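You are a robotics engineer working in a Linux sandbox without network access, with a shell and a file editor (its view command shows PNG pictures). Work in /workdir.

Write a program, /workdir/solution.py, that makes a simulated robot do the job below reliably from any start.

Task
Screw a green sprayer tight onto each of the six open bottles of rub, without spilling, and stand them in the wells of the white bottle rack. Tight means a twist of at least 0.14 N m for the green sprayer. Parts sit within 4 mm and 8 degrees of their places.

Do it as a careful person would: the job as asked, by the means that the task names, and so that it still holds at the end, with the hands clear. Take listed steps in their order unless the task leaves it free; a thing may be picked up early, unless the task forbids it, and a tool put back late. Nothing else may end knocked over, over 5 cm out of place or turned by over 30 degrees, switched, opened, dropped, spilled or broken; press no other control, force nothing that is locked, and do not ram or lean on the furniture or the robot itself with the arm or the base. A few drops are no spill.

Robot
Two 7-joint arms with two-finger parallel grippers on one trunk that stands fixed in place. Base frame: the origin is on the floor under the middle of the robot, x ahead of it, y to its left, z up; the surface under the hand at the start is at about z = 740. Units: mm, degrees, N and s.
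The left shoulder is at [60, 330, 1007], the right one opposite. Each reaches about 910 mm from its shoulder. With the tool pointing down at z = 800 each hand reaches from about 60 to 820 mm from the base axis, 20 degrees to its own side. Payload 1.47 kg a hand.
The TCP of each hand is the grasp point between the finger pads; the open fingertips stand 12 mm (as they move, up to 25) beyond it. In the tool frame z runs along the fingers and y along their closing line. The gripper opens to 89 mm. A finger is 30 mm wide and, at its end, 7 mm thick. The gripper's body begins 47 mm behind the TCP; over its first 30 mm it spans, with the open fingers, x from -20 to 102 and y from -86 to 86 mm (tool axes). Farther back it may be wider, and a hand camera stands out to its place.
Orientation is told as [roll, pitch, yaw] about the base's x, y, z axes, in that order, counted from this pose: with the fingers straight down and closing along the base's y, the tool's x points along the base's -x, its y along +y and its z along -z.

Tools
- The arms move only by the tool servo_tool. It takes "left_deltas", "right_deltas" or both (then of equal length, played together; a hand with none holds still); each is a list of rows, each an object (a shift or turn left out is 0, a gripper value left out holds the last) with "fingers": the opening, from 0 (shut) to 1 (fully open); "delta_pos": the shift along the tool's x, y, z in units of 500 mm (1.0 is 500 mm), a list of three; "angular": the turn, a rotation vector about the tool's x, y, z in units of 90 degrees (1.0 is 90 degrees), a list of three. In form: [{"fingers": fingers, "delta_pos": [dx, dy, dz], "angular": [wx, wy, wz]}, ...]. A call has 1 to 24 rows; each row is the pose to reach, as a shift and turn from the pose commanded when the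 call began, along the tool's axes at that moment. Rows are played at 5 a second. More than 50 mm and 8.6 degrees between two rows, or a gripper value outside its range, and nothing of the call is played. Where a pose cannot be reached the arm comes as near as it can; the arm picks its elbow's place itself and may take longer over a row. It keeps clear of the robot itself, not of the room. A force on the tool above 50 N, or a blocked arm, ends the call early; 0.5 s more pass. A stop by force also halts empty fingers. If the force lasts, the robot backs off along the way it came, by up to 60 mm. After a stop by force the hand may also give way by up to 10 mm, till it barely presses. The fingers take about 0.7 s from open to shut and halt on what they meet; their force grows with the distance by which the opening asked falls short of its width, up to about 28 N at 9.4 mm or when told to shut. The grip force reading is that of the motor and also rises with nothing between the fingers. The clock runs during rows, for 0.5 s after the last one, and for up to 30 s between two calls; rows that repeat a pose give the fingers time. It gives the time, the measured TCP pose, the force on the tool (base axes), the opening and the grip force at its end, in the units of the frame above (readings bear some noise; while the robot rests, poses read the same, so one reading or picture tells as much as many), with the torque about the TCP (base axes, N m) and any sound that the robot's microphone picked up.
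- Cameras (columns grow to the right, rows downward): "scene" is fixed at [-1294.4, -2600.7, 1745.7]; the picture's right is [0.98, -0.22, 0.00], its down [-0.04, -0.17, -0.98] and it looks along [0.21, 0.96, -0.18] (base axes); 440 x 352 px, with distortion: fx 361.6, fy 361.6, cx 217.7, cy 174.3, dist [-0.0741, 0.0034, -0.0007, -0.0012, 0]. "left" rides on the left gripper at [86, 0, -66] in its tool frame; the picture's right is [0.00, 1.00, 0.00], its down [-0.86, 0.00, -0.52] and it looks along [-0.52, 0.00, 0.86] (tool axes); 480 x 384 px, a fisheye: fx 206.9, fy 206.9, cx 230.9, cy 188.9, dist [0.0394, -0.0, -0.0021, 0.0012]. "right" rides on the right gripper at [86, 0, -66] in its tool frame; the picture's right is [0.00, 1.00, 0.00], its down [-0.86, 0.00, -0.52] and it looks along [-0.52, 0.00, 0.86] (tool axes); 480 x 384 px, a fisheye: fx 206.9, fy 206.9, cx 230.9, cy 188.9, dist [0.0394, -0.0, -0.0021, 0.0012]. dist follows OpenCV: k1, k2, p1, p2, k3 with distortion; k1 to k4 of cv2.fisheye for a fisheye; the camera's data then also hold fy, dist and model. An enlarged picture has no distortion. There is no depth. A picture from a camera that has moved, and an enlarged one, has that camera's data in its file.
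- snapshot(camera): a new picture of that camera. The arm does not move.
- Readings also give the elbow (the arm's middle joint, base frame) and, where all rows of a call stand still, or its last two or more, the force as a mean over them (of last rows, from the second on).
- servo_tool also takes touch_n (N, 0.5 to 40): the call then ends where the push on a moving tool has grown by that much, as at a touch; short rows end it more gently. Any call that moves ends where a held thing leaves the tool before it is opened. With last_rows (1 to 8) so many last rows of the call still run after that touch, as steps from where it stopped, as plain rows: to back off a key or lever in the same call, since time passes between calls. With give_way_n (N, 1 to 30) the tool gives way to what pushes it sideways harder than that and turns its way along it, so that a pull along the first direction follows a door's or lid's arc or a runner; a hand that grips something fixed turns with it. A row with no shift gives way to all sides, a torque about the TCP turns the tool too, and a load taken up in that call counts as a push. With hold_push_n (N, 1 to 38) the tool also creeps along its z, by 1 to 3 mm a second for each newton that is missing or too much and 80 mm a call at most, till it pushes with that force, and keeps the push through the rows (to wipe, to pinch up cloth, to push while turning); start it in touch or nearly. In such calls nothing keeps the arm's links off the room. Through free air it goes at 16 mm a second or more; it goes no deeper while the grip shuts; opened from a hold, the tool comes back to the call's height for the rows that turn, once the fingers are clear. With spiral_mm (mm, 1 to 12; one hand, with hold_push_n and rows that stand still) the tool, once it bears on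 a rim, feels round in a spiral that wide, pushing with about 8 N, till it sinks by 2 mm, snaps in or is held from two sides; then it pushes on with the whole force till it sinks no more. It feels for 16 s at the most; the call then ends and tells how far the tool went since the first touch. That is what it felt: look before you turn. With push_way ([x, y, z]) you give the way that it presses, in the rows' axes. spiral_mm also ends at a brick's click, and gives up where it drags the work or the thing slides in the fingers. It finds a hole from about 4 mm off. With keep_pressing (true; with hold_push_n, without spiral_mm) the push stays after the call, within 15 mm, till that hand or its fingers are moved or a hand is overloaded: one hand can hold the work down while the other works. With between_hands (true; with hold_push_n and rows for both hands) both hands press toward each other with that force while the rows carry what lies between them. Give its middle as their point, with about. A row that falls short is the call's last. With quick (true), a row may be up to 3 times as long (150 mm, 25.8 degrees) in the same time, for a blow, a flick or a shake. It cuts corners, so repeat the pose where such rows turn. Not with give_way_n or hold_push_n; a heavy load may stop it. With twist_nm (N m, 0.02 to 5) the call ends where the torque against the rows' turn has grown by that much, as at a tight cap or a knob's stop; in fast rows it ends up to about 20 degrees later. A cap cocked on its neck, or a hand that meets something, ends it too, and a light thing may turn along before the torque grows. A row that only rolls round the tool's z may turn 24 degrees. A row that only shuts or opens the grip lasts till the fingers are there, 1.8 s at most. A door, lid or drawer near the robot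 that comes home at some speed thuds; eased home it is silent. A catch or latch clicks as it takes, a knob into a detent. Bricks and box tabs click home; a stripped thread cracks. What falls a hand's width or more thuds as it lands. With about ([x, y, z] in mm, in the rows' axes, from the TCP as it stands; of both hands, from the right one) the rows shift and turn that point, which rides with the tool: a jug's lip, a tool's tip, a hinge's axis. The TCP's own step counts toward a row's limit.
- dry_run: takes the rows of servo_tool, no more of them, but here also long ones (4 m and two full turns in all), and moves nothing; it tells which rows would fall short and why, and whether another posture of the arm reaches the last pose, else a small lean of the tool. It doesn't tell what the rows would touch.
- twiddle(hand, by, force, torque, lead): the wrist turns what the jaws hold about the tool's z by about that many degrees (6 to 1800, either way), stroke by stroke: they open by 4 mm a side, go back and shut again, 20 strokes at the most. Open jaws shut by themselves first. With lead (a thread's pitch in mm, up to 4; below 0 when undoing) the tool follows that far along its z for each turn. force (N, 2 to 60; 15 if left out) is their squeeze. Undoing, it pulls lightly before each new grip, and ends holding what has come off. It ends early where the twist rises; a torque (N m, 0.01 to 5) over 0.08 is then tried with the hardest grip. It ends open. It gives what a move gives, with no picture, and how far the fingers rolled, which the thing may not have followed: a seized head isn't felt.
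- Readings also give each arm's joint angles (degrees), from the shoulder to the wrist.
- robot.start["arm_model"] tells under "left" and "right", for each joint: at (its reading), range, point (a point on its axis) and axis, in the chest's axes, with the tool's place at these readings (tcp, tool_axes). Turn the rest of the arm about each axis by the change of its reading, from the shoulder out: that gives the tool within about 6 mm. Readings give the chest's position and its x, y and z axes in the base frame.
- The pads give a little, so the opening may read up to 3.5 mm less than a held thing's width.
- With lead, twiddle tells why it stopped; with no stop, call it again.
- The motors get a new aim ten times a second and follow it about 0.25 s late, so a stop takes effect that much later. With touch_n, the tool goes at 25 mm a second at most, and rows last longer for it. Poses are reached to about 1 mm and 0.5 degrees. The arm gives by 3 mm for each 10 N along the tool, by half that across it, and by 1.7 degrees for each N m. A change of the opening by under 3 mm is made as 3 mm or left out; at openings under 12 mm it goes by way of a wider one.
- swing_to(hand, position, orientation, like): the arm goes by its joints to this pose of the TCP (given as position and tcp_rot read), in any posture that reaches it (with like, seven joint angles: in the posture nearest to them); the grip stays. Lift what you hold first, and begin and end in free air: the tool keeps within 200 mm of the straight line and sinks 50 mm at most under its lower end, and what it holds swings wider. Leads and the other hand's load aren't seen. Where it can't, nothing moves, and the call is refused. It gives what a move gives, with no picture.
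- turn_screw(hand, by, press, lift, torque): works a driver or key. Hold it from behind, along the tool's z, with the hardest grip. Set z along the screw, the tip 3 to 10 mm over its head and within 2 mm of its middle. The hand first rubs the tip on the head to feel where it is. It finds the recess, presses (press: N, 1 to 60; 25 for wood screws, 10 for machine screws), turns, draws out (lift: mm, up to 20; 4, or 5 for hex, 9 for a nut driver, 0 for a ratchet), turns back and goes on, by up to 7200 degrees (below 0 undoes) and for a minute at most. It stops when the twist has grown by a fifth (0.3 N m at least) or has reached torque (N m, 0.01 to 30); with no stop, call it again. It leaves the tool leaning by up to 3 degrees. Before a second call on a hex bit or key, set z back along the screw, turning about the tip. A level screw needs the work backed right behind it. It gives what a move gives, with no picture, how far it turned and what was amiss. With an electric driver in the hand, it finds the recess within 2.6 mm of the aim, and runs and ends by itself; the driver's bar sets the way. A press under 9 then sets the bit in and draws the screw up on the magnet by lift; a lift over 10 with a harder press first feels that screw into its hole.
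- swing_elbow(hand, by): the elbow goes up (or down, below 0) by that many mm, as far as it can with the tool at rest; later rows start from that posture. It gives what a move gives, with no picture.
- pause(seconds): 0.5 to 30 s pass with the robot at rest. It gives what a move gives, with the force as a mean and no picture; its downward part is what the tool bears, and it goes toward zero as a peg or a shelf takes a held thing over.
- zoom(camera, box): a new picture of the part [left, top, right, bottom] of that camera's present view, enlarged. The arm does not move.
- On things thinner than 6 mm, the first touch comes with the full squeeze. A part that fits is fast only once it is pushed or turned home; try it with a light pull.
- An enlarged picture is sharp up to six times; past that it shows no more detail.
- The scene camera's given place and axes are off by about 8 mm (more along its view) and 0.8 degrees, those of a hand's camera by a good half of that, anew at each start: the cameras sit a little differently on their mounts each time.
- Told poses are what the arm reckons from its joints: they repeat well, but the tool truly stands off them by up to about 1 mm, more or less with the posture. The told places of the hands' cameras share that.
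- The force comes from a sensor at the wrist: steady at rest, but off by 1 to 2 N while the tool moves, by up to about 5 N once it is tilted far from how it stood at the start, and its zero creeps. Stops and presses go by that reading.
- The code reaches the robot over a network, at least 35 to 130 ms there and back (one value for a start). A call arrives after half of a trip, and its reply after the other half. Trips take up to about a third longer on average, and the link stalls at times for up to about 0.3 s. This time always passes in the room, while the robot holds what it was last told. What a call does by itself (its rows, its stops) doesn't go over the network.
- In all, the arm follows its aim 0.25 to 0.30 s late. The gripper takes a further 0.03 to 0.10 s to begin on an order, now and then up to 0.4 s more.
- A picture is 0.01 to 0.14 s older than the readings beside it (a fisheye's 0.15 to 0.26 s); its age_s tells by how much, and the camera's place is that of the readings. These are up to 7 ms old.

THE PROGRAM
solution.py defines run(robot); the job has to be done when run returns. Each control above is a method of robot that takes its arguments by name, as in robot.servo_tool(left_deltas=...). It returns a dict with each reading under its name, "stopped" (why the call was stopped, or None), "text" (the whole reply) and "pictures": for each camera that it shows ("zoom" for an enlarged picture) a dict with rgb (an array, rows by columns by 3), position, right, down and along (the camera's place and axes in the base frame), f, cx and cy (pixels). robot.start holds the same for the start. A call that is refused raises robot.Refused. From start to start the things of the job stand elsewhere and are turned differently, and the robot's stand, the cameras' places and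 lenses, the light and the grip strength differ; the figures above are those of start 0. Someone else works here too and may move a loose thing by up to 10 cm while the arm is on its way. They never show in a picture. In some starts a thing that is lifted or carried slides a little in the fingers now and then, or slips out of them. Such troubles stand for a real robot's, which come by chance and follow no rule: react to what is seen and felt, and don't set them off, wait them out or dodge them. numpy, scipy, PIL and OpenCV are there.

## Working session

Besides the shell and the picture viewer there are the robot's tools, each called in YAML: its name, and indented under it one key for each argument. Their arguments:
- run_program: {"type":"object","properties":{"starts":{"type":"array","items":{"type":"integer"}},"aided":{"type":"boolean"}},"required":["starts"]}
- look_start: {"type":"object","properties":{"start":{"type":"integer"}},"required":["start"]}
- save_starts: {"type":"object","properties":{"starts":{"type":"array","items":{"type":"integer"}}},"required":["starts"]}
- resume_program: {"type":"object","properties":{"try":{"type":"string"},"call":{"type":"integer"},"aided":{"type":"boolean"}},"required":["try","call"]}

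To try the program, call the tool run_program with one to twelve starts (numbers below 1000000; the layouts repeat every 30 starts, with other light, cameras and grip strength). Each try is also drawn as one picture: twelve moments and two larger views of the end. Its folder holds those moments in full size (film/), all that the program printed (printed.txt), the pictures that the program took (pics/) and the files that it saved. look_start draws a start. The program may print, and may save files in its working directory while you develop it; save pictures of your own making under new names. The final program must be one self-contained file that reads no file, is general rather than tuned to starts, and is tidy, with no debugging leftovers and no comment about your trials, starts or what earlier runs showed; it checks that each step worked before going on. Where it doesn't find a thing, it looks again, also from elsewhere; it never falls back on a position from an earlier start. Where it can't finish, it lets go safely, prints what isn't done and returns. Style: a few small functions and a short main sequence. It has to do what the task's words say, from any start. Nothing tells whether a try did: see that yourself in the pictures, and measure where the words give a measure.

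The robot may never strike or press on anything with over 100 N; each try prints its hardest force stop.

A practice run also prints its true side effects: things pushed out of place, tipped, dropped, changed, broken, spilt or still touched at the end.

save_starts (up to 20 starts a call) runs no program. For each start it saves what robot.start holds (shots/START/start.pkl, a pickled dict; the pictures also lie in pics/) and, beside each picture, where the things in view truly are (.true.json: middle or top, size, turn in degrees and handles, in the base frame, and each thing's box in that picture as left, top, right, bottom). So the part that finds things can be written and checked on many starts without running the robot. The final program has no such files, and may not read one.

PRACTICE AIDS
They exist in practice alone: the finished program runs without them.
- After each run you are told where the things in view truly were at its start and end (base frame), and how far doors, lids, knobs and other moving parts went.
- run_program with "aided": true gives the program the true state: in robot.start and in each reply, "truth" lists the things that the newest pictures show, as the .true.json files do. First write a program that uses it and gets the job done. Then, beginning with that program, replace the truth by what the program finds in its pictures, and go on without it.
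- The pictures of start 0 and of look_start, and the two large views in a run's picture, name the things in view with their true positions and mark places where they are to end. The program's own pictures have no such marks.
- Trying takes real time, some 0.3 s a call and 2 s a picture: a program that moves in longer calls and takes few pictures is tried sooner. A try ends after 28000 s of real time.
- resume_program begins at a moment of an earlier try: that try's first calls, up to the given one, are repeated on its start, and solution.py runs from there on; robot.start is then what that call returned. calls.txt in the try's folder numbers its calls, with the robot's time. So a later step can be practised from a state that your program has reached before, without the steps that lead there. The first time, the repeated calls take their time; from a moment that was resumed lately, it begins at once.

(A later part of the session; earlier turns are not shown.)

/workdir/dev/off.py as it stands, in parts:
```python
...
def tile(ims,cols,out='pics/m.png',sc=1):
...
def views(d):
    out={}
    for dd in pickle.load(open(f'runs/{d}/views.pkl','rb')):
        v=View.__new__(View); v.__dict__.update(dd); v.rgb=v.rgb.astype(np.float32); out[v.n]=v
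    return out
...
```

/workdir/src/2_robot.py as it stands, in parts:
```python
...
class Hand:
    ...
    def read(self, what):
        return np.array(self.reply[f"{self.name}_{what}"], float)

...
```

run_program:
  starts: [61,62,64,67,69,77,78,83,85,86,88,82]
  aided: true

```text
start 61: the program ran to its end; ended at 1409 s after 911 calls; force stops 0; side effects: none; picture: runs/026_start61/film.png
truly, at the start (base frame, mm): white bottle rack middle [474.0, 54.0, 750.0], turned 1.0 degrees; open bottle of rub middle [533.0, -238.0, 771.0], turned -44.0 degrees; open bottle of rub middle [593.0, -239.0, 771.0], turned 3.0 degrees; open bottle of rub middle [653.0, -240.0, 771.0], turned 50.0 degrees; open bottle of rub middle [535.0, -180.0, 771.0], turned 97.0 degrees; open bottle of rub middle [595.0, -181.0, 771.0], turned 144.0 degrees; open bottle of rub middle [655.0, -182.0, 771.0], turned -169.0 degrees; green sprayer middle [752.0, 61.0, 752.0], turned 96.0 degrees; green sprayer middle [625.0, 7.0, 752.0], turned -100.0 degrees; green sprayer middle [534.0, 291.0, 752.0], turned -11.0 degrees; green sprayer middle [698.0, 65.0, 752.0], turned -59.0 degrees; green sprayer middle [525.0, 212.0, 752.0], turned -140.0 degrees; green sprayer middle [573.0, -66.0, 752.0], turned -135.0 degrees; pink sprayer holder middle [655.0, 195.0, 764.0], turned -90.0 degrees; small blue tray middle [594.0, -210.0, 747.0], turned -91.0 degrees; drip pan middle [689.0, 485.0, 750.0], turned -90.0 degrees
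truly, at the end (base frame, mm): white bottle rack middle [474.0, 54.0, 750.0], turned 1.0 degrees; open bottle of rub middle [421.0, 79.0, 773.0], turned -163.0 degrees; open bottle of rub middle [473.0, 80.0, 773.0], turned -121.0 degrees; open bottle of rub middle [525.0, 82.0, 773.0], turned -74.0 degrees; open bottle of rub middle [526.0, 29.0, 773.0], turned -31.0 degrees; open bottle of rub middle [423.0, 28.0, 773.0], turned 15.0 degrees; open bottle of rub middle [474.0, 28.0, 773.0], turned 66.0 degrees; green sprayer middle [423.0, 28.0, 787.0], turned 169.0 degrees; green sprayer middle [526.0, 29.0, 787.0], turned -112.0 degrees; green sprayer middle [525.0, 82.0, 787.0], turned -119.0 degrees; green sprayer middle [474.0, 28.0, 787.0], turned -113.0 degrees; green sprayer middle [473.0, 80.0, 787.0], turned -110.0 degrees; green sprayer middle [421.0, 79.0, 787.0], turned -120.0 degrees; small blue tray middle [594.0, -209.0, 747.0], turned -91.0 degrees
Done: six bottles stand in the rack with their sprayers tight.
real 4987 s

start 62: the program ran to its end; ended at 1511 s after 952 calls; force stops 0; side effects: none; picture: runs/026_start62/film.png
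truly, at the start (base frame, mm): white bottle rack middle [515.0, -28.0, 750.0], turned 17.0 degrees; open bottle of rub middle [466.0, -296.0, 771.0], turned -38.0 degrees; open bottle of rub middle [526.0, -291.0, 771.0], turned 9.0 degrees; open bottle of rub middle [585.0, -286.0, 771.0], turned 56.0 degrees; open bottle of rub middle [461.0, -238.0, 771.0], turned 103.0 degrees; open bottle of rub middle [521.0, -233.0, 771.0], turned 150.0 degrees; open bottle of rub middle [581.0, -228.0, 771.0], turned -163.0 degrees; green sprayer middle [563.0, 161.0, 752.0], turned -91.0 degrees; green sprayer middle [671.0, 272.0, 752.0], turned 130.0 degrees; green sprayer middle [532.0, 250.0, 752.0], turned -126.0 degrees; green sprayer middle [688.0, 25.0, 752.0], turned -65.0 degrees; green sprayer middle [493.0, 105.0, 752.0], turned -152.0 degrees; green sprayer middle [595.0, -176.0, 752.0], turned 86.0 degrees; pink sprayer holder middle [651.0, 151.0, 764.0], turned -94.0 degrees; small blue tray middle [523.0, -262.0, 747.0], turned -85.0 degrees
truly, at the end (base frame, mm): white bottle rack middle [515.0, -28.0, 750.0], turned 17.0 degrees; open bottle of rub middle [458.0, -19.0, 773.0], turned -140.0 degrees; open bottle of rub middle [523.0, -53.0, 773.0], turned -97.0 degrees; open bottle of rub middle [507.0, -4.0, 773.0], turned -50.0 degrees; open bottle of rub middle [473.0, -69.0, 773.0], turned -8.0 degrees; open bottle of rub middle [573.0, -38.0, 773.0], turned 41.0 degrees; open bottle of rub middle [557.0, 11.0, 773.0], turned 83.0 degrees; green sprayer middle [557.0, 11.0, 787.0], turned -100.0 degrees; green sprayer middle [473.0, -69.0, 787.0], turned -101.0 degrees; green sprayer middle [507.0, -4.0, 787.0], turned -86.0 degrees; green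 sprayer middle [573.0, -38.0, 787.0], turned 172.0 degrees; green sprayer middle [523.0, -53.0, 787.0], turned -111.0 degrees; green sprayer middle [458.0, -19.0, 787.0], turned -122.0 degrees; small blue tray middle [524.0, -262.0, 747.0], turned -85.0 degrees
Done: six bottles stand in the rack with their sprayers tight.
real 3993 s

start 64: the program ran to its end; ended at 1602 s after 1020 calls; force stops 0; side effects: none; picture: runs/026_start64/film.png
truly, at the start (base frame, mm): white bottle rack middle [517.0, 54.0, 750.0], turned -93.0 degrees; open bottle of rub middle [453.0, -173.0, 771.0], turned -42.0 degrees; open bottle of rub middle [513.0, -172.0, 771.0], turned 5.0 degrees; open bottle of rub middle [573.0, -171.0, 771.0], turned 52.0 degrees; open bottle of rub middle [452.0, -115.0, 771.0], turned 99.0 degrees; open bottle of rub middle [512.0, -114.0, 771.0], turned 146.0 degrees; open bottle of rub middle [572.0, -113.0, 771.0], turned -167.0 degrees; green sprayer middle [413.0, 230.0, 752.0], turned -23.0 degrees; green sprayer middle [384.0, 102.0, 752.0], turned 71.0 degrees; green sprayer middle [587.0, 63.0, 758.0], turned 6.0 degrees; green sprayer middle [457.0, 268.0, 752.0], turned 90.0 degrees; green sprayer middle [418.0, 267.0, 752.0], turned 145.0 degrees; green sprayer middle [377.0, 25.0, 752.0], turned 167.0 degrees; pink sprayer holder middle [555.0, 245.0, 764.0], turned -90.0 degrees; small blue tray middle [512.0, -143.0, 747.0], turned -89.0 degrees; capping leaflet middle [786.0, 31.0, 873.0], turned -87.0 degrees
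truly, at the end (base frame, mm): white bottle rack middle [518.0, 54.0, 750.0], turned -93.0 degrees; open bottle of rub middle [493.0, 56.0, 773.0], turned -162.0 degrees; open bottle of rub middle [544.0, 53.0, 773.0], turned -118.0 degrees; open bottle of rub middle [490.0, 4.0, 773.0], turned 83.0 degrees; open bottle of rub middle [495.0, 108.0, 773.0], turned 118.0 degrees; open bottle of rub middle [541.0, 1.0, 773.0], turned 19.0 degrees; open bottle of rub middle [547.0, 105.0, 773.0], turned 66.0 degrees; green sprayer middle [541.0, 1.0, 787.0], turned -119.0 degrees; green sprayer middle [544.0, 53.0, 787.0], turned -150.0 degrees; green sprayer middle [490.0, 4.0, 787.0], turned 6.0 degrees; green sprayer middle [547.0, 105.0, 787.0], turned -145.0 degrees; green sprayer middle [493.0, 56.0, 787.0], turned -124.0 degrees; green sprayer middle [495.0, 108.0, 787.0], turned 22.0 degrees; pink sprayer holder middle [555.0, 245.0, 764.0], turned -90.0 degrees; drip pan middle [589.0, 535.0, 750.0], turned -90.0 degrees; small blue tray middle [514.0, -142.0, 747.0], turned -89.0 degrees
Looking again, because the fingers missed the sprayer's cap.
Looking again, because the fingers missed the sprayer's cap.
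Done: six bottles stand in the rack with their sprayers tight.
real 2431 s

start 67: the program ran to its end; ended at 1822 s after 1128 calls; force stops 0; side effects: none; picture: runs/026_start67/film.png
truly, at the start (base frame, mm): white bottle rack middle [486.0, 11.0, 750.0], turned -86.0 degrees; open bottle of rub middle [397.0, -213.0, 771.0], turned -35.0 degrees; open bottle of rub middle [456.0, -205.0, 771.0], turned 12.0 degrees; open bottle of rub middle [515.0, -196.0, 771.0], turned 59.0 degrees; open bottle of rub middle [388.0, -156.0, 771.0], turned 106.0 degrees; open bottle of rub middle [447.0, -147.0, 771.0], turned 153.0 degrees; open bottle of rub middle [507.0, -139.0, 771.0], turned -160.0 degrees; green sprayer middle [387.0, 54.0, 752.0], turned 17.0 degrees; green sprayer middle [354.0, -33.0, 752.0], turned 146.0 degrees; green sprayer middle [608.0, 307.0, 752.0], turned -153.0 degrees; green sprayer middle [320.0, 62.0, 752.0], turned 169.0 degrees; green sprayer middle [375.0, 177.0, 752.0], turned -59.0 degrees; green sprayer middle [293.0, -78.0, 752.0], turned -147.0 degrees; small blue tray middle [452.0, -176.0, 747.0], turned -82.0 degrees; pink sprayer holder middle [505.0, 195.0, 764.0], turned -90.0 degrees; capping leaflet middle [681.0, -15.0, 873.0], turned -91.0 degrees
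truly, at the end (base frame, mm): white bottle rack middle [487.0, 12.0, 750.0], turned -86.0 degrees; open bottle of rub middle [458.0, 62.0, 773.0], turned -143.0 degrees; open bottle of rub middle [513.0, 13.0, 773.0], turned -145.0 degrees; open bottle of rub middle [461.0, 10.0, 773.0], turned -51.0 degrees; open bottle of rub middle [509.0, 65.0, 773.0], turned -19.0 degrees; open bottle of rub middle [464.0, -41.0, 773.0], turned 36.0 degrees; open bottle of rub middle [516.0, -39.0, 773.0], turned -128.0 degrees; green sprayer middle [516.0, -39.0, 787.0], turned 163.0 degrees; green sprayer middle [461.0, 10.0, 787.0], turned -120.0 degrees; green sprayer middle [509.0, 65.0, 787.0], turned -107.0 degrees; green sprayer middle [458.0, 62.0, 787.0], turned -93.0 degrees; green sprayer middle [513.0, 13.0, 787.0], turned -140.0 degrees; green sprayer middle [464.0, -41.0, 787.0], turned -95.0 degrees; drip pan middle [539.0, 485.0, 750.0], turned -90.0 degrees; pink sprayer holder middle [505.0, 195.0, 764.0], turned -90.0 degrees; small blue tray middle [453.0, -175.0, 747.0], turned -82.0 degrees
Looking again, because the tube did not go into the bottle.
Looking again, because the tube did not go into the bottle.
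Looking again, because the bottle has been moved.
Looking again, because the right hand was stopped on its way: stopped in row 4 (right hand): the held thing left the tool; the commanded pose is now the measured one.
Done: six bottles stand in the rack with their sprayers tight.
real 6760 s

start 69: the program ran to its end; ended at 1539 s after 1002 calls; force stops 0; side effects: none; picture: runs/026_start69/film.png
truly, at the start (base frame, mm): white bottle rack middle [585.0, 94.0, 750.0], turned -79.0 degrees; open bottle of rub middle [500.0, -137.0, 771.0], turned -35.0 degrees; open bottle of rub middle [560.0, -128.0, 771.0], turned 12.0 degrees; open bottle of rub middle [619.0, -120.0, 771.0], turned 59.0 degrees; open bottle of rub middle [492.0, -80.0, 771.0], turned 106.0 degrees; open bottle of rub middle [551.0, -71.0, 771.0], turned 153.0 degrees; open bottle of rub middle [611.0, -62.0, 771.0], turned -160.0 degrees; green sprayer middle [704.0, 409.0, 752.0], turned -165.0 degrees; green sprayer middle [459.0, 195.0, 752.0], turned 168.0 degrees; green sprayer middle [523.0, 418.0, 752.0], turned 137.0 degrees; green sprayer middle [558.0, 249.0, 752.0], turned -133.0 degrees; green sprayer middle [679.0, 130.0, 752.0], turned -153.0 degrees; green sprayer middle [405.0, 78.0, 752.0], turned 105.0 degrees; small blue tray middle [555.0, -100.0, 747.0], turned -82.0 degrees; pink sprayer holder middle [618.0, 281.0, 764.0], turned -82.0 degrees
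truly, at the end (base frame, mm): white bottle rack middle [585.0, 93.0, 750.0], turned -79.0 degrees; open bottle of rub middle [549.0, 139.0, 773.0], turned -164.0 degrees; open bottle of rub middle [610.0, 98.0, 773.0], turned -115.0 degrees; open bottle of rub middle [620.0, 47.0, 773.0], turned -73.0 degrees; open bottle of rub middle [601.0, 149.0, 773.0], turned -35.0 degrees; open bottle of rub middle [559.0, 87.0, 773.0], turned 17.0 degrees; open bottle of rub middle [569.0, 37.0, 773.0], turned 65.0 degrees; green sprayer middle [601.0, 149.0, 787.0], turned -121.0 degrees; green sprayer middle [559.0, 87.0, 787.0], turned -146.0 degrees; green sprayer middle [620.0, 47.0, 787.0], turned -172.0 degrees; green sprayer middle [549.0, 139.0, 787.0], turned 174.0 degrees; green sprayer middle [569.0, 37.0, 787.0], turned -95.0 degrees; green sprayer middle [610.0, 98.0, 787.0], turned -131.0 degrees; pink sprayer holder middle [609.0, 279.0, 764.0], turned -88.0 degrees
Looking again, because the fingers missed the sprayer.
Done: six bottles stand in the rack with their sprayers tight.
real 3321 s

start 77: the program ran to its end; ended at 1519 s after 950 calls; force stops 0; side effects: none; picture: runs/026_start77/film.png
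truly, at the start (base frame, mm): white bottle rack middle [554.0, 132.0, 750.0], turned -14.0 degrees; open bottle of rub middle [451.0, -79.0, 771.0], turned -38.0 degrees; open bottle of rub middle [511.0, -74.0, 771.0], turned 9.0 degrees; open bottle of rub middle [570.0, -69.0, 771.0], turned 56.0 degrees; open bottle of rub middle [446.0, -22.0, 771.0], turned 103.0 degrees; open bottle of rub middle [506.0, -17.0, 771.0], turned 150.0 degrees; open bottle of rub middle [566.0, -12.0, 771.0], turned -163.0 degrees; green sprayer middle [479.0, 321.0, 752.0], turned -15.0 degrees; green sprayer middle [562.0, 419.0, 752.0], turned -161.0 degrees; green sprayer middle [471.0, 228.0, 752.0], turned -125.0 degrees; green sprayer middle [421.0, 196.0, 752.0], turned -142.0 degrees; green sprayer middle [522.0, 380.0, 752.0], turned -62.0 degrees; small blue tray middle [508.0, -45.0, 747.0], turned -85.0 degrees; pink sprayer holder middle [639.0, 324.0, 764.0], turned -91.0 degrees; capping leaflet middle [839.0, 125.0, 873.0], turned -91.0 degrees
truly, at the end (base frame, mm): white bottle rack middle [553.0, 131.0, 750.0], turned -14.0 degrees; open bottle of rub middle [509.0, 169.0, 773.0], turned -166.0 degrees; open bottle of rub middle [560.0, 156.0, 773.0], turned -121.0 degrees; open bottle of rub middle [611.0, 144.0, 773.0], turned -69.0 degrees; open bottle of rub middle [496.0, 118.0, 773.0], turned -35.0 degrees; open bottle of rub middle [599.0, 93.0, 773.0], turned 14.0 degrees; open bottle of rub middle [547.0, 105.0, 773.0], turned 64.0 degrees; green sprayer middle [560.0, 156.0, 787.0], turned -103.0 degrees; green sprayer middle [496.0, 118.0, 787.0], turned -125.0 degrees; green sprayer middle [599.0, 93.0, 787.0], turned -120.0 degrees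; green sprayer middle [509.0, 169.0, 787.0], turned -134.0 degrees; green sprayer middle [547.0, 105.0, 787.0], turned -102.0 degrees; green sprayer middle [611.0, 144.0, 787.0], turned -101.0 degrees; pink sprayer holder middle [639.0, 324.0, 764.0], turned -91.0 degrees
Done: six bottles stand in the rack with their sprayers tight.
real 5928 s

start 78: the program ran to its end; ended at 1483 s after 957 calls; force stops 0; side effects: none; picture: runs/026_start78/film.png
truly, at the start (base frame, mm): white bottle rack middle [437.0, -60.0, 750.0], turned -96.0 degrees; open bottle of rub middle [399.0, -266.0, 771.0], turned -52.0 degrees; open bottle of rub middle [458.0, -275.0, 771.0], turned -5.0 degrees; open bottle of rub middle [517.0, -284.0, 771.0], turned 42.0 degrees; open bottle of rub middle [407.0, -209.0, 771.0], turned 89.0 degrees; open bottle of rub middle [467.0, -218.0, 771.0], turned 136.0 degrees; open bottle of rub middle [526.0, -227.0, 771.0], turned -177.0 degrees; green sprayer middle [647.0, -95.0, 752.0], turned -142.0 degrees; green sprayer middle [438.0, 86.0, 752.0], turned 137.0 degrees; green sprayer middle [597.0, -241.0, 752.0], turned -72.0 degrees; green sprayer middle [674.0, 212.0, 752.0], turned -36.0 degrees; green sprayer middle [438.0, 152.0, 752.0], turned 136.0 degrees; green sprayer middle [467.0, 262.0, 752.0], turned -94.0 degrees; pink sprayer holder middle [555.0, 145.0, 764.0], turned -90.0 degrees; small blue tray middle [462.0, -247.0, 747.0], turned -99.0 degrees; capping leaflet middle [781.0, -81.0, 873.0], turned -97.0 degrees
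truly, at the end (base frame, mm): white bottle rack middle [438.0, -59.0, 750.0], turned -96.0 degrees; open bottle of rub middle [412.0, -56.0, 773.0], turned -167.0 degrees; open bottle of rub middle [417.0, -5.0, 773.0], turned -112.0 degrees; open bottle of rub middle [469.0, -11.0, 773.0], turned -69.0 degrees; open bottle of rub middle [407.0, -108.0, 773.0], turned -31.0 degrees; open bottle of rub middle [458.0, -113.0, 773.0], turned 19.0 degrees; open bottle of rub middle [464.0, -61.0, 773.0], turned 64.0 degrees; green sprayer middle [464.0, -61.0, 787.0], turned -128.0 degrees; green sprayer middle [407.0, -108.0, 787.0], turned -118.0 degrees; green sprayer middle [412.0, -56.0, 787.0], turned -101.0 degrees; green sprayer middle [417.0, -5.0, 787.0], turned -136.0 degrees; green sprayer middle [469.0, -11.0, 787.0], turned -96.0 degrees; green sprayer middle [458.0, -113.0, 787.0], turned -116.0 degrees; small blue tray middle [464.0, -246.0, 747.0], turned -99.0 degrees; drip pan middle [589.0, 435.0, 750.0], turned -90.0 degrees; pink sprayer holder middle [555.0, 145.0, 764.0], turned -90.0 degrees
Done: six bottles stand in the rack with their sprayers tight.
real 5564 s

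start 83: the program ran to its end; ended at 1493 s after 960 calls; force stops 0; side effects: none; picture: runs/026_start83/film.png
truly, at the start (base frame, mm): white bottle rack middle [634.0, 112.0, 750.0], turned -7.0 degrees; open bottle of rub middle [449.0, -108.0, 771.0], turned -54.0 degrees; open bottle of rub middle [508.0, -120.0, 771.0], turned -7.0 degrees; open bottle of rub middle [567.0, -131.0, 771.0], turned 40.0 degrees; open bottle of rub middle [460.0, -51.0, 771.0], turned 87.0 degrees; open bottle of rub middle [519.0, -63.0, 771.0], turned 134.0 degrees; open bottle of rub middle [578.0, -74.0, 771.0], turned -179.0 degrees; green sprayer middle [521.0, 298.0, 752.0], turned -4.0 degrees; green sprayer middle [732.0, -22.0, 752.0], turned -73.0 degrees; green sprayer middle [637.0, 18.0, 752.0], turned -12.0 degrees; green sprayer middle [552.0, 250.0, 752.0], turned 22.0 degrees; green sprayer middle [476.0, 53.0, 752.0], turned 6.0 degrees; green sprayer middle [576.0, 399.0, 752.0], turned -116.0 degrees; pink sprayer holder middle [655.0, 295.0, 764.0], turned -90.0 degrees; small blue tray middle [513.0, -91.0, 747.0], turned -101.0 degrees
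truly, at the end (base frame, mm): white bottle rack middle [634.0, 112.0, 750.0], turned -7.0 degrees; open bottle of rub middle [585.0, 145.0, 773.0], turned 178.0 degrees; open bottle of rub middle [579.0, 93.0, 773.0], turned -131.0 degrees; open bottle of rub middle [631.0, 87.0, 773.0], turned -82.0 degrees; open bottle of rub middle [637.0, 137.0, 773.0], turned -41.0 degrees; open bottle of rub middle [683.0, 80.0, 773.0], turned 10.0 degrees; open bottle of rub middle [688.0, 132.0, 773.0], turned 59.0 degrees; green sprayer middle [631.0, 87.0, 787.0], turned -117.0 degrees; green sprayer middle [683.0, 80.0, 787.0], turned -135.0 degrees; green sprayer middle [585.0, 145.0, 787.0], turned -118.0 degrees; green sprayer middle [637.0, 137.0, 787.0], turned -180.0 degrees; green sprayer middle [579.0, 93.0, 787.0], turned -76.0 degrees; green sprayer middle [688.0, 132.0, 787.0], turned -127.0 degrees; pink sprayer holder middle [655.0, 295.0, 764.0], turned -90.0 degrees
Looking again, because the fingers missed the sprayer.
Done: six bottles stand in the rack with their sprayers tight.
real 6295 s

start 85: the program ran to its end; ended at 1533 s after 1008 calls; force stops 0; side effects: none; picture: runs/026_start85/film.png
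truly, at the start (base frame, mm): white bottle rack middle [628.0, 39.0, 750.0], turned -92.0 degrees; open bottle of rub middle [486.0, -169.0, 771.0], turned -48.0 degrees; open bottle of rub middle [546.0, -174.0, 771.0], turned -1.0 degrees; open bottle of rub middle [606.0, -179.0, 771.0], turned 46.0 degrees; open bottle of rub middle [491.0, -111.0, 771.0], turned 93.0 degrees; open bottle of rub middle [551.0, -116.0, 771.0], turned 140.0 degrees; open bottle of rub middle [611.0, -121.0, 771.0], turned -173.0 degrees; green sprayer middle [520.0, 143.0, 752.0], turned -26.0 degrees; green sprayer middle [721.0, 52.0, 752.0], turned -180.0 degrees; green sprayer middle [521.0, 80.0, 752.0], turned 149.0 degrees; green sprayer middle [462.0, -34.0, 752.0], turned 14.0 degrees; green sprayer middle [724.0, 323.0, 752.0], turned 165.0 degrees; pink sprayer holder middle [650.0, 233.0, 764.0], turned -92.0 degrees; small blue tray middle [548.0, -145.0, 747.0], turned -95.0 degrees
truly, at the end (base frame, mm): white bottle rack middle [628.0, 38.0, 750.0], turned -92.0 degrees; open bottle of rub middle [656.0, 89.0, 773.0], turned -167.0 degrees; open bottle of rub middle [600.0, -13.0, 773.0], turned -128.0 degrees; open bottle of rub middle [602.0, 39.0, 773.0], turned -70.0 degrees; open bottle of rub middle [653.0, -16.0, 773.0], turned -33.0 degrees; open bottle of rub middle [604.0, 90.0, 773.0], turned 20.0 degrees; open bottle of rub middle [654.0, 36.0, 773.0], turned 68.0 degrees; green sprayer middle [600.0, -13.0, 787.0], turned -109.0 degrees; green sprayer middle [654.0, 36.0, 787.0], turned -140.0 degrees; green sprayer middle [656.0, 89.0, 787.0], turned -109.0 degrees; green sprayer middle [604.0, 90.0, 787.0], turned -79.0 degrees; green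 sprayer middle [653.0, -16.0, 787.0], turned -104.0 degrees; green sprayer middle [602.0, 39.0, 787.0], turned -118.0 degrees; small blue tray middle [549.0, -145.0, 747.0], turned -95.0 degrees; pink sprayer holder middle [650.0, 233.0, 764.0], turned -92.0 degrees
Done: six bottles stand in the rack with their sprayers tight.
real 5637 s

start 86: the program ran to its end; ended at 1494 s after 944 calls; force stops 0; side effects: none; picture: runs/026_start86/film.png
truly, at the start (base frame, mm): white bottle rack middle [517.0, 144.0, 750.0], turned -92.0 degrees; open bottle of rub middle [407.0, -93.0, 771.0], turned -37.0 degrees; open bottle of rub middle [467.0, -86.0, 771.0], turned 10.0 degrees; open bottle of rub middle [527.0, -80.0, 771.0], turned 57.0 degrees; open bottle of rub middle [401.0, -35.0, 771.0], turned 104.0 degrees; open bottle of rub middle [461.0, -29.0, 771.0], turned 151.0 degrees; open bottle of rub middle [520.0, -22.0, 771.0], turned -162.0 degrees; green sprayer middle [582.0, 290.0, 752.0], turned -10.0 degrees; green sprayer middle [386.0, 110.0, 752.0], turned 64.0 degrees; green sprayer middle [577.0, 440.0, 752.0], turned 132.0 degrees; green sprayer middle [387.0, 362.0, 752.0], turned 165.0 degrees; green sprayer middle [394.0, 60.0, 752.0], turned 43.0 degrees; green sprayer middle [354.0, 165.0, 752.0], turned -168.0 degrees; pink sprayer holder middle [505.0, 345.0, 764.0], turned -90.0 degrees; small blue tray middle [464.0, -57.0, 747.0], turned -84.0 degrees; drip pan middle [539.0, 635.0, 750.0], turned -90.0 degrees
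truly, at the end (base frame, mm): white bottle rack middle [517.0, 144.0, 750.0], turned -92.0 degrees; open bottle of rub middle [489.0, 92.0, 773.0], turned -172.0 degrees; open bottle of rub middle [491.0, 144.0, 773.0], turned -122.0 degrees; open bottle of rub middle [492.0, 196.0, 773.0], turned -74.0 degrees; open bottle of rub middle [543.0, 143.0, 773.0], turned -45.0 degrees; open bottle of rub middle [541.0, 91.0, 773.0], turned 16.0 degrees; open bottle of rub middle [544.0, 195.0, 773.0], turned 62.0 degrees; green sprayer middle [489.0, 92.0, 787.0], turned -113.0 degrees; green sprayer middle [544.0, 195.0, 787.0], turned -108.0 degrees; green sprayer middle [491.0, 144.0, 787.0], turned -121.0 degrees; green sprayer middle [492.0, 196.0, 787.0], turned -130.0 degrees; green sprayer middle [543.0, 143.0, 787.0], turned -109.0 degrees; green sprayer middle [541.0, 91.0, 787.0], turned -124.0 degrees; pink sprayer holder middle [505.0, 345.0, 764.0], turned -90.0 degrees; teal face cloth middle [658.0, -325.0, 765.0], its own corners [[761.0, -308.0, 747.0], [669.0, -392.0, 743.0], [691.0, -403.0, 744.0], [703.0, -246.0, 747.0]], 23% lying open; drip pan middle [539.0, 635.0, 750.0], turned -90.0 degrees
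Looking again, because the sprayer's outline doesn't fit.
Done: six bottles stand in the rack with their sprayers tight.
real 5840 s

start 88: the program ran to its end; ended at 1619 s after 1006 calls; force stops 0; side effects: none; picture: runs/026_start88/film.png
truly, at the start (base frame, mm): white bottle rack middle [439.0, 224.0, 750.0], turned -2.0 degrees; open bottle of rub middle [496.0, -120.0, 771.0], turned -52.0 degrees; open bottle of rub middle [555.0, -130.0, 771.0], turned -5.0 degrees; open bottle of rub middle [614.0, -140.0, 771.0], turned 42.0 degrees; open bottle of rub middle [505.0, -63.0, 771.0], turned 89.0 degrees; open bottle of rub middle [565.0, -73.0, 771.0], turned 136.0 degrees; open bottle of rub middle [624.0, -82.0, 771.0], turned -177.0 degrees; green sprayer middle [546.0, 55.0, 752.0], turned -90.0 degrees; green sprayer middle [692.0, 116.0, 752.0], turned 171.0 degrees; green sprayer middle [570.0, 448.0, 752.0], turned 119.0 degrees; green sprayer middle [657.0, 114.0, 752.0], turned 162.0 degrees; green sprayer middle [719.0, 51.0, 752.0], turned 65.0 degrees; green sprayer middle [595.0, 189.0, 752.0], turned 103.0 degrees; small blue tray middle [560.0, -101.0, 747.0], turned -99.0 degrees; pink sprayer holder middle [605.0, 295.0, 764.0], turned -90.0 degrees; drip pan middle [639.0, 585.0, 750.0], turned -90.0 degrees
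truly, at the end (base frame, mm): white bottle rack middle [439.0, 223.0, 750.0], turned -3.0 degrees; open bottle of rub middle [490.0, 194.0, 773.0], turned 177.0 degrees; open bottle of rub middle [389.0, 252.0, 773.0], turned -133.0 degrees; open bottle of rub middle [386.0, 200.0, 773.0], turned -81.0 degrees; open bottle of rub middle [493.0, 246.0, 773.0], turned -40.0 degrees; open bottle of rub middle [441.0, 248.0, 773.0], turned 2.0 degrees; open bottle of rub middle [438.0, 197.0, 773.0], turned 50.0 degrees; green sprayer middle [490.0, 194.0, 787.0], turned -122.0 degrees; green sprayer middle [386.0, 200.0, 787.0], turned -106.0 degrees; green sprayer middle [441.0, 248.0, 787.0], turned 142.0 degrees; green sprayer middle [389.0, 252.0, 787.0], turned -109.0 degrees; green sprayer middle [438.0, 197.0, 787.0], turned -61.0 degrees; green sprayer middle [493.0, 246.0, 787.0], turned -83.0 degrees; pink sprayer holder middle [605.0, 295.0, 764.0], turned -90.0 degrees
Done: six bottles stand in the rack with their sprayers tight.
real 6227 s

start 82: the program ran to its end; ended at 1364 s after 901 calls; force stops 0; side effects: none; picture: runs/026_start82/film.png
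truly, at the start (base frame, mm): white bottle rack middle [627.0, 2.0, 750.0], turned -67.0 degrees; open bottle of rub middle [417.0, -226.0, 771.0], turned -48.0 degrees; open bottle of rub middle [476.0, -232.0, 771.0], turned -1.0 degrees; open bottle of rub middle [536.0, -238.0, 771.0], turned 46.0 degrees; open bottle of rub middle [422.0, -169.0, 771.0], turned 93.0 degrees; open bottle of rub middle [482.0, -174.0, 771.0], turned 140.0 degrees; open bottle of rub middle [542.0, -180.0, 771.0], turned -173.0 degrees; green sprayer middle [493.0, -38.0, 752.0], turned 131.0 degrees; green sprayer middle [480.0, 156.0, 752.0], turned 71.0 degrees; green sprayer middle [660.0, 308.0, 752.0], turned -51.0 degrees; green sprayer middle [480.0, 96.0, 752.0], turned -139.0 degrees; green sprayer middle [481.0, 233.0, 752.0], turned -61.0 degrees; green sprayer middle [405.0, -26.0, 752.0], turned -169.0 degrees; small blue tray middle [479.0, -203.0, 747.0], turned -95.0 degrees; pink sprayer holder middle [605.0, 195.0, 764.0], turned -90.0 degrees
truly, at the end (base frame, mm): white bottle rack middle [627.0, 1.0, 750.0], turned -67.0 degrees; open bottle of rub middle [603.0, -9.0, 773.0], turned -167.0 degrees; open bottle of rub middle [650.0, 10.0, 773.0], turned -122.0 degrees; open bottle of rub middle [631.0, 59.0, 773.0], turned -77.0 degrees; open bottle of rub middle [623.0, -58.0, 773.0], turned -42.0 degrees; open bottle of rub middle [583.0, 39.0, 773.0], turned 12.0 degrees; open bottle of rub middle [670.0, -37.0, 773.0], turned 57.0 degrees; green sprayer middle [670.0, -37.0, 787.0], turned -89.0 degrees; green sprayer middle [650.0, 10.0, 787.0], turned -134.0 degrees; green sprayer middle [623.0, -58.0, 787.0], turned -114.0 degrees; green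 sprayer middle [583.0, 39.0, 787.0], turned -122.0 degrees; green sprayer middle [631.0, 59.0, 787.0], turned -143.0 degrees; green sprayer middle [603.0, -9.0, 787.0], turned -130.0 degrees; small blue tray middle [479.0, -203.0, 747.0], turned -96.0 degrees; pink sprayer holder middle [605.0, 195.0, 764.0], turned -90.0 degrees; drip pan middle [639.0, 485.0, 750.0], turned -90.0 degrees
Done: six bottles stand in the rack with their sprayers tight.
real 5691 s
```

```bash
cd /workdir
cp -r src src_026; for s in 61 62 64 67 69 77 78 82 83 85 86 88; do echo "== $s: surveys $(grep -c ' survey' runs/026_start$s/log.txt) putdowns $(grep -c put_down runs/026_start$s/log.txt)"; grep -E '!!|STOP|heard' runs/026_start$s/log.txt | cut -c1-230; done
```

```text
== 61: surveys 2 putdowns 0
== 62: surveys 3 putdowns 1
== 64: surveys 5 putdowns 1
  !! c439-444 t682 run_down(right,[ 453.4 -114.7  790.5]) failed: the fingers missed the sprayer's cap
  !! c867-872 t1350 run_down(right,[ 574.8 -171.3  789.8]) failed: the fingers missed the sprayer's cap
== 67: surveys 6 putdowns 1
  !! c251-262 t422 insert(right,[ 516. -196.  744.]) failed: the tube did not go into the bottle
  !! c297-308 t499 insert(right,[ 456. -204.  744.]) failed: the tube did not go into the bottle
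  !! c339-349 t566 insert(right,[ 448. -146.  744.]) failed: the bottle has been moved
      c701 right servo_tool STOP stopped in row 4 (right hand): the held thing left the tool; the commanded pose is now the measured one  [507.5, -139.7, 927.7] F [-0.9, 0.8, -0.8] M [-0.13, -0.1, -0.01] op 0.0 g 22.8 rot [0.0, -0
  !! c696-701 t1133 clamp(left,right,[402. 120. 975.]) failed: the right hand was stopped on its way: stopped in row 4 (right hand): the held thing left the tool; the commanded pose is now the measured one
== 69: surveys 4 putdowns 1
  !! c401-412 t640 pick_up(left,[378. -14. 751.]) failed: the fingers missed the sprayer
== 77: surveys 3 putdowns 1
== 78: surveys 3 putdowns 1
== 82: surveys 2 putdowns 0
== 83: surveys 3 putdowns 0
  !! c218-229 t362 pick_up(left,[568. 246. 751.]) failed: the fingers missed the sprayer
== 85: surveys 4 putdowns 2
== 86: surveys 3 putdowns 0
  !! c562-562 t888 fit_sprayer((v562),[435.4  41.6 974.8],M,(0.30,0.30,6,1,1)) failed: the sprayer's outline doesn't fit
  !! c560-562 t888 hang(right) failed: the sprayer's outline doesn't fit
  !! c554-562 t888 clamp(left,right,[436.  42. 975.]) failed: the sprayer's outline doesn't fit
== 88: surveys 4 putdowns 2
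```

```bash
cd /workdir; ctx(){ grep -n '' runs/026_start$1/log.txt | grep -v TOUCH | grep -B$3 -A$4 -- "$2" | cut -c1-$5; echo; }; ctx 67 '!! c251' 14 34 210
```

```text
206:  c204-216 t346 r572 stand_in_well(right,[509.2  65.3 761. ],M) -> None
207:  c222-222 t356 r585 fit_sprayer -> ([374.8 176.8 752.4],[0.992, -0.008, -0.127]) | true [375.0, 177.0, 752.0] tilt 97
208:  c222-222 t356 r585 on_a_bottle -> False
209:  c222-222 t356 r585 best_grasp -> ((-2,30,0,0,1),4)
210:  c227-227 t364 r595 fit_sprayer -> ([374.9 177.  751.6],[0.991, -0.008, -0.131]) | true [375.0, 177.0, 752.0] tilt 97
211:  c219-231 t372 r606 pick_up(left,[388. 176. 751.]) -> ([-2.  -0.  15.9],[-0.991, -0.0, 0.131],True)
212:  c231-235 t380 r620 present -> None
213:  c244-244 t394 r643 fit_sprayer -> ([403.4 119.6 977.1],[-0.002, -0.055, 0.999]) | true [404.0, 120.0, 975.0] tilt 3
214:  c244-248 t401 r652 take_upright -> None
215:  c255-255 t411 r669 dark_disc -> [ 516. -196.  779.]
216:  c255-255 t411 r669 find_bottle -> [ 515.8 -196.   744. ] | true [515.0, -196.0, 771.0] tilt 0
217:  c259-259 t417 r679 fit_sprayer -> ([ 515.9 -196.5  851.8],[0.011, -0.01, 1.0]) | true [516.0, -197.0, 843.0] tilt 0
218:  c257-259 t417 r679 hang -> 37.37
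219:  c261-261 t419 r682 dark_disc -> [ 513.8 -196.   779. ]
221:  !! c251-262 t422 insert(right,[ 516. -196.  744.]) failed: the tube did not go into the bottle
222:  c262-270 t435 r708 back_off -> None
223:  c270-297 t480 r795 survey -> Scene(rack [486.  10.] b[[516, -196], [456, -204], [448, -146], [508, -138], [396, -212]] lying [[310, 50, 751], [382, 68, 751], [294, -92, 751], [348, -12, 751]] up [[510, 66
224:  c301-301 t488 r810 dark_disc -> [ 456. -205.  779.]
225:  c301-301 t488 r810 find_bottle -> [ 456.5 -204.9  744. ] | true [456.0, -205.0, 771.0] tilt 0
226:  c305-305 t494 r824 fit_sprayer -> ([ 456.6 -204.8  853.5],[0.011, 0.006, 1.0]) | true [456.0, -206.0, 839.0] tilt 0
227:  c303-305 t494 r824 hang -> 35.77
228:  c307-307 t496 r827 dark_disc -> [ 454.5 -204.9  779. ]
230:  !! c297-308 t499 insert(right,[ 456. -204.  744.]) failed: the tube did not go into the bottle
231:  c308-312 t505 r871 back_off -> None
232:  c312-339 t550 r1105 survey -> Scene(rack [486.  12.] b[[516, -196], [448, -146], [508, -138], [396, -212]] lying [[310, 50, 751], [350, -20, 751], [382, 68, 751], [294, -92, 751]] up [[510, 66]])
233:  c343-343 t559 r1137 dark_disc -> [ 448. -148.  779.]
234:  c343-343 t559 r1137 find_bottle -> [ 447.7 -147.2  744. ] | true [448.0, -147.0, 771.0] tilt 0
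235:  c347-347 t565 r1172 fit_sprayer -> ([ 448.8 -146.7  858.8],[0.008, 0.01, 1.0]) | true [449.0, -148.0, 843.0] tilt 1
236:  c345-347 t565 r1172 hang -> 34.49
237:  c349-349 t566 r1183 dark_disc -> [ 438.7 -149.2  779. ]
238:  !! c339-349 t566 insert(right,[ 448. -146.  744.]) failed: the bottle has been moved
240:  c353-361 t586 r1298 put_down -> None
241:  c349-361 t586 r1298 back_off -> None
242:  c361-389 t631 r1410 survey -> Scene(rack [486.  10.] b[[516, -196], [398, -212], [448, -146], [508, -136]] lying [[310, 50, 751], [382, 68, 751], [350, -20, 751], [294, -92, 751]] up [[358, 160], [510, 64
243:  c399-399 t650 r1442 fit_sprayer -> ([358.9 160.7 786.9],[0.004, -0.001, 1.0]) | true [359.0, 161.0, 785.0] tilt 0
244:  c399-403 t656 r1453 take_upright -> None
245:  c430-430 t701 r1688 fit_sprayer -> ([360.2 158.3 783.5],[0.004, -0.001, 1.0]) | true [361.0, 159.0, 781.0] tilt 0
246:  c430-434 t708 r1725 take_upright -> None
247:  c403-434 t708 r1725 run_down -> None
248:  c442-442 t718 r1799 fit_sprayer -> ([402.4 119.1 975.7],[0.008, -0.021, 1.0]) | true [403.0, 120.0, 973.0] tilt 1
249:  c440-442 t718 r1799 hang -> 26.35
250:  c434-446 t726 r1845 clamp -> None
251:  c453-453 t737 r1919 fit_sprayer -> ([401.1 119.1 975. ],[0.006, -0.006, 1.0]) | true [402.0, 120.0, 973.0] tilt 1
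252:  c453-457 t744 r1952 take_upright -> None
253:      c458 right servo_tool TWIST  [401.3, 119.6, 1002.0] F [-1.1, 1.4, -0.5] M [-0.07, -0.05, -0.11] op 20.4 g 27.6 rot [0.7, 0.2, 19.8]
254:      c462 right servo_tool TWIST  [401.2, 119.4, 1001.8] F [-0.1, 1.4, -0.1] M [-0.12, -0.02, -0.16] op 20.4 g 28.0 rot [0.7, 0.1, 36.2]
255:  c453-464 t756 r2024 tighten -> None
256:  c465-469 t766 r2056 take_upright -> None
257:  c478-478 t779 r2140 dark_disc -> [512.   12.4 761. ]
```

```bash
cd /workdir; grep -n '' runs/026_start67/log.txt | grep -A14 -B6 'c701 ' | cut -c1-260; echo; grep -n '' runs/026_start64/log.txt | grep -B9 -A12 '!! c439' | cut -c1-220
```

```text
310:      c665 right servo_tool TOUCH  [508.5, -138.0, 833.1] F [-0.1, 0.6, 0.5] M [-0.09, -0.04, -0.02] op 16.4 g 27.7 rot [0.0, 0.0, 8.2]
311:  c664-665 t1075 r3496 tap_home -> 5.80
312:  c653-665 t1075 r3496 insert -> [ 508.5 -138.   791.5]
313:  c692-692 t1121 r3806 fit_sprayer -> ([ 508.6 -139.5  787.6],[-0.003, -0.006, 1.0]) | true [509.0, -139.0, 786.0] tilt 0
314:  c692-696 t1128 r3825 take_upright -> None
315:  c665-696 t1128 r3825 run_down -> None
316:      c701 right servo_tool STOP stopped in row 4 (right hand): the held thing left the tool; the commanded pose is now the measured one  [507.5, -139.7, 927.7] F [-0.9, 0.8, -0.8] M [-0.13, -0.1, -0.01] op 0.0 g 22.8 rot [0.0, -0.1, 8.3]
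317:  !! c696-701 t1133 clamp(left,right,[402. 120. 975.]) failed: the right hand was stopped on its way: stopped in row 4 (right hand): the held thing left the tool; the commanded pose is now the measured one
318:  c701-708 t1145 r3980 back_off -> None
319:  c708-736 t1192 r4086 survey -> Scene(rack [486.  10.] b[[516, -196], [448, -146]] lying [[350, -20, 751], [292, -92, 751]] up [[514, 14], [458, 62], [510, 64], [500, -144]])
320:  c745-745 t1208 r4124 fit_sprayer -> ([ 499.3 -142.7  787.4],[0.004, -0.003, 1.0]) | true [499.0, -143.0, 786.0] tilt 0
321:  c745-749 t1214 r4140 take_upright -> None
322:  c776-776 t1260 r4391 fit_sprayer -> ([ 499.8 -143.9  787.4],[0.003, -0.005, 1.0]) | true [499.0, -144.0, 785.0] tilt 0
323:  c776-780 t1267 r4407 take_upright -> None
324:  c749-780 t1267 r4407 run_down -> None
325:  c788-788 t1279 r4520 fit_sprayer -> ([400.2 119.8 974.4],[0.017, -0.025, 1.0]) | true [401.0, 120.0, 973.0] tilt 1
326:  c786-788 t1279 r4520 hang -> 27.90
327:  c780-792 t1286 r4622 clamp -> None
328:  c799-799 t1298 r4767 fit_sprayer -> ([399.  118.9 975.8],[0.003, -0.007, 1.0]) | true [400.0, 120.0, 974.0] tilt 1
329:  c799-803 t1305 r4805 take_upright -> None
330:      c804 right servo_tool TWIST  [398.5, 119.4, 1003.0] F [-0.4, 1.9, -0.6] M [-0.22, 0.0, -0.06] op 20.0 g 27.8 rot [0.6, -0.2, 23.7]

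258:  c420-424 t654 r678 take_upright -> None
259:  c431-431 t663 r687 dark_disc -> [ 453. -115.  779.]
260:  c431-431 t663 r687 find_bottle -> [ 453. -115.  744.] | true [452.0, -115.0, 771.0] tilt 0
261:  c435-435 t668 r693 fit_sprayer -> ([ 453.1 -115.2  841.2],[-0.024, -0.006, 1.0]) | true [452.0, -115.0, 840.0] tilt 0
262:  c433-435 t668 r693 hang -> 47.95
263:  c437-437 t670 r695 dark_disc -> [ 451. -115.  779.]
264:      c439 right servo_tool TOUCH  [453.4, -114.7, 838.5] F [0.6, 0.5, -0.1] M [-0.12, 0.08, 0.0] op 15.6 g 28.4 rot [-0.1, 0.0, 13.6]
265:  c438-439 t674 r699 tap_home -> 6.75
266:  c427-439 t674 r699 insert -> [ 453.4 -114.7  790.5]
267:  !! c439-444 t682 run_down(right,[ 453.4 -114.7  790.5]) failed: the fingers missed the sprayer's cap
268:  c444-452 t693 r721 back_off -> None
269:  c452-479 t737 r781 survey -> Scene(rack [518.  52.] b[[514, -114], [454, -174], [574, -172]] lying [[416, 216, 751], [420, 280, 751], [372, -40, 751]] up [[546, 52], [546, 104]])
270:  c486-486 t750 r799 fit_sprayer -> ([399.9  82.2 971.9],[0.008, -0.015, 1.0]) | true [403.0, 85.0, 968.0] tilt 1
271:  c484-486 t750 r799 hang -> 30.15
272:  c479-490 t757 r807 clamp -> None
273:  c497-497 t768 r821 fit_sprayer -> ([401.5  85.  971.4],[0.01, -0.017, 1.0]) | true [400.0, 85.0, 971.0] tilt 1
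274:  c497-501 t775 r829 take_upright -> None
275:      c530 right servo_tool TWIST  [401.3, 84.1, 998.2] F [0.6, 0.3, -1.1] M [-0.05, 0.05, 0.09] op 20.4 g 28.0 rot [1.2, 0.5, 4.3]
276:      c534 right servo_tool TWIST  [401.5, 84.5, 998.2] F [-0.1, 1.3, -1.2] M [-0.13, 0.02, -0.08] op 20.0 g 27.4 rot [1.1, 0.1, 34.4]
277:  c497-536 t851 r942 tighten -> None
278:  c537-541 t859 r952 take_upright -> None
279:  c550-550 t870 r969 dark_disc -> [494.8 107.3 761. ]
```

```bash
cd /workdir; sed -n 436,446p runs/026_start64/calls.txt | cut -c1-400; echo; for s in 61 62 64 67 69 77 78 82 83 85 86 88; do echo -n "$s: "; python3 - <<E
import re
L=open('runs/026_start$s/log.txt').read().split('\n'); o=[]
for i,l in enumerate(L):
    if ' hang -> ' in l:
        m=re.search(r'-> \(\[(.*?)\],\[(.*?)\]\) \| true \[(.*?)\] tilt (\d+)',L[i-1]); e=[float(x) for x in m[1].split()]; t=eval('['+m[3]+']')
        o.append('%s(%+.0f,t%s)'%(l.split()[-1][:4],e[2]-t[2],m[4]))
print(' '.join(o))
E
done
```

```text
436 670.0 s pause
437 670.1 s zoom
438 672.7 s servo_tool
439 674.5 s servo_tool
440 675.3 s servo_tool
441 677.5 s servo_tool
442 679.4 s servo_tool
443 681.4 s servo_tool
444 682.4 s servo_tool
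445 683.4 s servo_tool
446 684.7 s servo_tool

61: 41.4(+1,t1) 26.9(+1,t0) 27.4(-0,t0) 41.2(+0,t0) 27.1(-0,t0) 26.9(+1,t0) 40.4(+1,t0) 27.1(+1,t0) 26.4(+2,t0) 41.4(+2,t0) 26.4(+1,t0) 27.4(+1,t0) 41.6(+1,t0) 26.4(+1,t0) 27.7(+0,t0) 41.6(+1,t1) 26.2(+0,t0) 26.8(+1,t1)
62: 43.2(+2,t0) 26.6(+2,t0) 26.0(+2,t1) 43.1(+2,t0) 26.4(+1,t0) 26.7(+2,t1) 41.1(+2,t1) 27.1(+1,t1) 26.0(+2,t0) 41.4(+1,t1) 27.0(+0,t1) 26.3(+2,t1) 40.6(+3,t0) 27.9(+0,t1) 27.2(+2,t0) 44.4(+2,t0) 26.7(+2,t1) 26.3(+2,t1)
64: 42.1(+1,t0) 26.7(+1,t0) 28.2(+0,t0) 44.5(+1,t0) 26.1(+2,t0) 27.2(+1,t0) 47.9(+1,t0) 30.1(+4,t1) 30.4(+0,t0) 44.3(+2,t0) 26.9(+1,t0) 26.9(+1,t0) 41.8(+1,t1) 26.8(+1,t1) 27.7(+0,t0) 47.0(+1,t0) 29.5(+4,t2) 29.4(+1,t1)
67: 42.1(+2,t0) 26.3(+2,t0) 26.5(+4,t0) 37.3(+9,t0) 35.7(+14,t0) 34.4(+16,t1) 26.3(+3,t1) 26.4(+3,t1) 42.8(+1,t0) 26.7(+2,t1) 26.1(+3,t0) 41.6(+2,t0) 27.9(+1,t1) 26.1(+4,t0) 43.7(+2,t0) 27.0(+2,t0) 26.6(+3,t0) 41.7(+2,t0) 26.9(+2,t0) 28.0(+2,t1)
69: 41.6(+1,t0) 26.1(+2,t0) 26.7(+2,t0) 41.8(+1,t0) 26.4(+2,t0) 26.2(+2,t0) 41.2(+1,t0) 26.4(+1,t0) 26.6(+1,t0) 41.3(+2,t0) 26.3(+2,t0) 26.5(+2,t0) 42.1(+2,t0) 26.8(+1,t0) 26.5(+2,t0) 41.9(+1,t0) 25.7(+2,t0) 26.2(+1,t0)
77: 41.3(+1,t1) 27.4(+1,t0) 26.8(+1,t0) 41.5(+1,t0) 26.4(+2,t1) 28.0(+1,t0) 41.7(+2,t0) 26.6(+1,t0) 26.6(+1,t0) 42.0(+0,t0) 26.5(+1,t1) 26.8(+2,t0) 41.7(+1,t0) 26.3(+1,t0) 26.3(+2,t0) 40.7(+1,t1) 26.8(+1,t1) 26.8(+1,t1)
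78: 41.6(+1,t0) 25.9(+2,t1) 27.5(+0,t0) 42.2(+1,t0) 26.6(+1,t0) 26.1(+0,t0) 42.6(+1,t0) 26.4(+0,t0) 25.6(+1,t1) 41.8(+1,t0) 27.1(+1,t1) 27.4(+1,t0) 41.9(+1,t0) 26.0(+1,t0) 26.9(+1,t0) 41.5(+1,t0) 26.0(+2,t0) 26.8(+1,t1)
82: 42.1(+1,t0) 41.3(+2,t2) 27.2(+1,t0) 41.7(+1,t0) 26.5(+0,t0) 25.6(+2,t0) 41.2(+2,t0) 26.9(+1,t0) 26.3(+1,t0) 41.5(+1,t0) 26.7(+1,t1) 27.2(+2,t0) 41.8(+1,t1) 26.4(+0,t0) 27.1(+1,t0) 41.8(+1,t1) 26.6(+1,t1) 26.4(+2,t1)
83: 40.5(+3,t0) 26.5(+1,t0) 25.6(+2,t1) 40.8(+2,t0) 26.5(+1,t0) 27.8(+1,t0) 40.8(+3,t0) 26.5(+2,t0) 26.1(+1,t0) 40.8(+2,t0) 25.4(+1,t0) 27.1(+2,t0) 41.3(+2,t0) 25.7(+2,t0) 27.6(+0,t0) 41.1(+3,t2) 26.3(+2,t1) 26.5(+2,t2)
85: 41.6(+2,t0) 26.4(+2,t1) 25.8(+2,t0) 40.9(+2,t0) 25.9(+2,t0) 26.2(+2,t0) 41.8(+1,t0) 27.9(+1,t0) 27.3(+1,t0) 43.0(+1,t0) 26.0(+2,t1) 26.1(+2,t0) 41.7(+1,t1) 25.6(+2,t1) 27.3(+1,t0) 42.1(+2,t0) 26.5(+1,t0) 25.8(+2,t0)
86: 41.1(+2,t0) 25.5(+2,t1) 25.5(+2,t1) 42.3(+1,t1) 25.9(+3,t0) 27.8(+1,t0) 41.1(+2,t0) 25.6(+2,t1) 27.6(+2,t0) 41.4(+1,t0) 27.0(+1,t1) 26.9(+1,t0) 44.8(+1,t1) 25.6(+2,t0) 27.2(+2,t0) 42.1(+1,t1) 25.8(+2,t0) 26.9(+1,t0)
88: 42.1(+1,t0) 26.7(+2,t0) 26.2(+3,t0) 42.1(+1,t0) 27.1(+1,t0) 27.7(+1,t1) 42.7(+2,t0) 26.7(+1,t1) 27.4(+2,t0) 42.3(+2,t0) 27.3(+2,t0) 26.4(+3,t0) 42.3(+2,t0) 27.1(+1,t0) 26.1(+3,t0) 42.3(+2,t0) 26.9(+2,t1) 27.2(+2,t0)
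```

```bash
cd /workdir; cat > /tmp/t.py <<'E'
exec(open('dev/off.py').read())
ims=[]
for d,ks in (('026_start67',(259,305,347,349)),('026_start64',(435,486)),('026_start86',(562,))):
    V=views(d)
    for k in ks:
        ims.append(V[k].rgb)
V=views('026_start61'); k=int([l for l in open('runs/026_start61/log.txt') if ' hang ' in l][0].split()[0].split('-')[1]); ims.append(V[k].rgb)
tile(ims,4,sc=.8)
E
python3 /tmp/t.py
```

```text
(no output)
```

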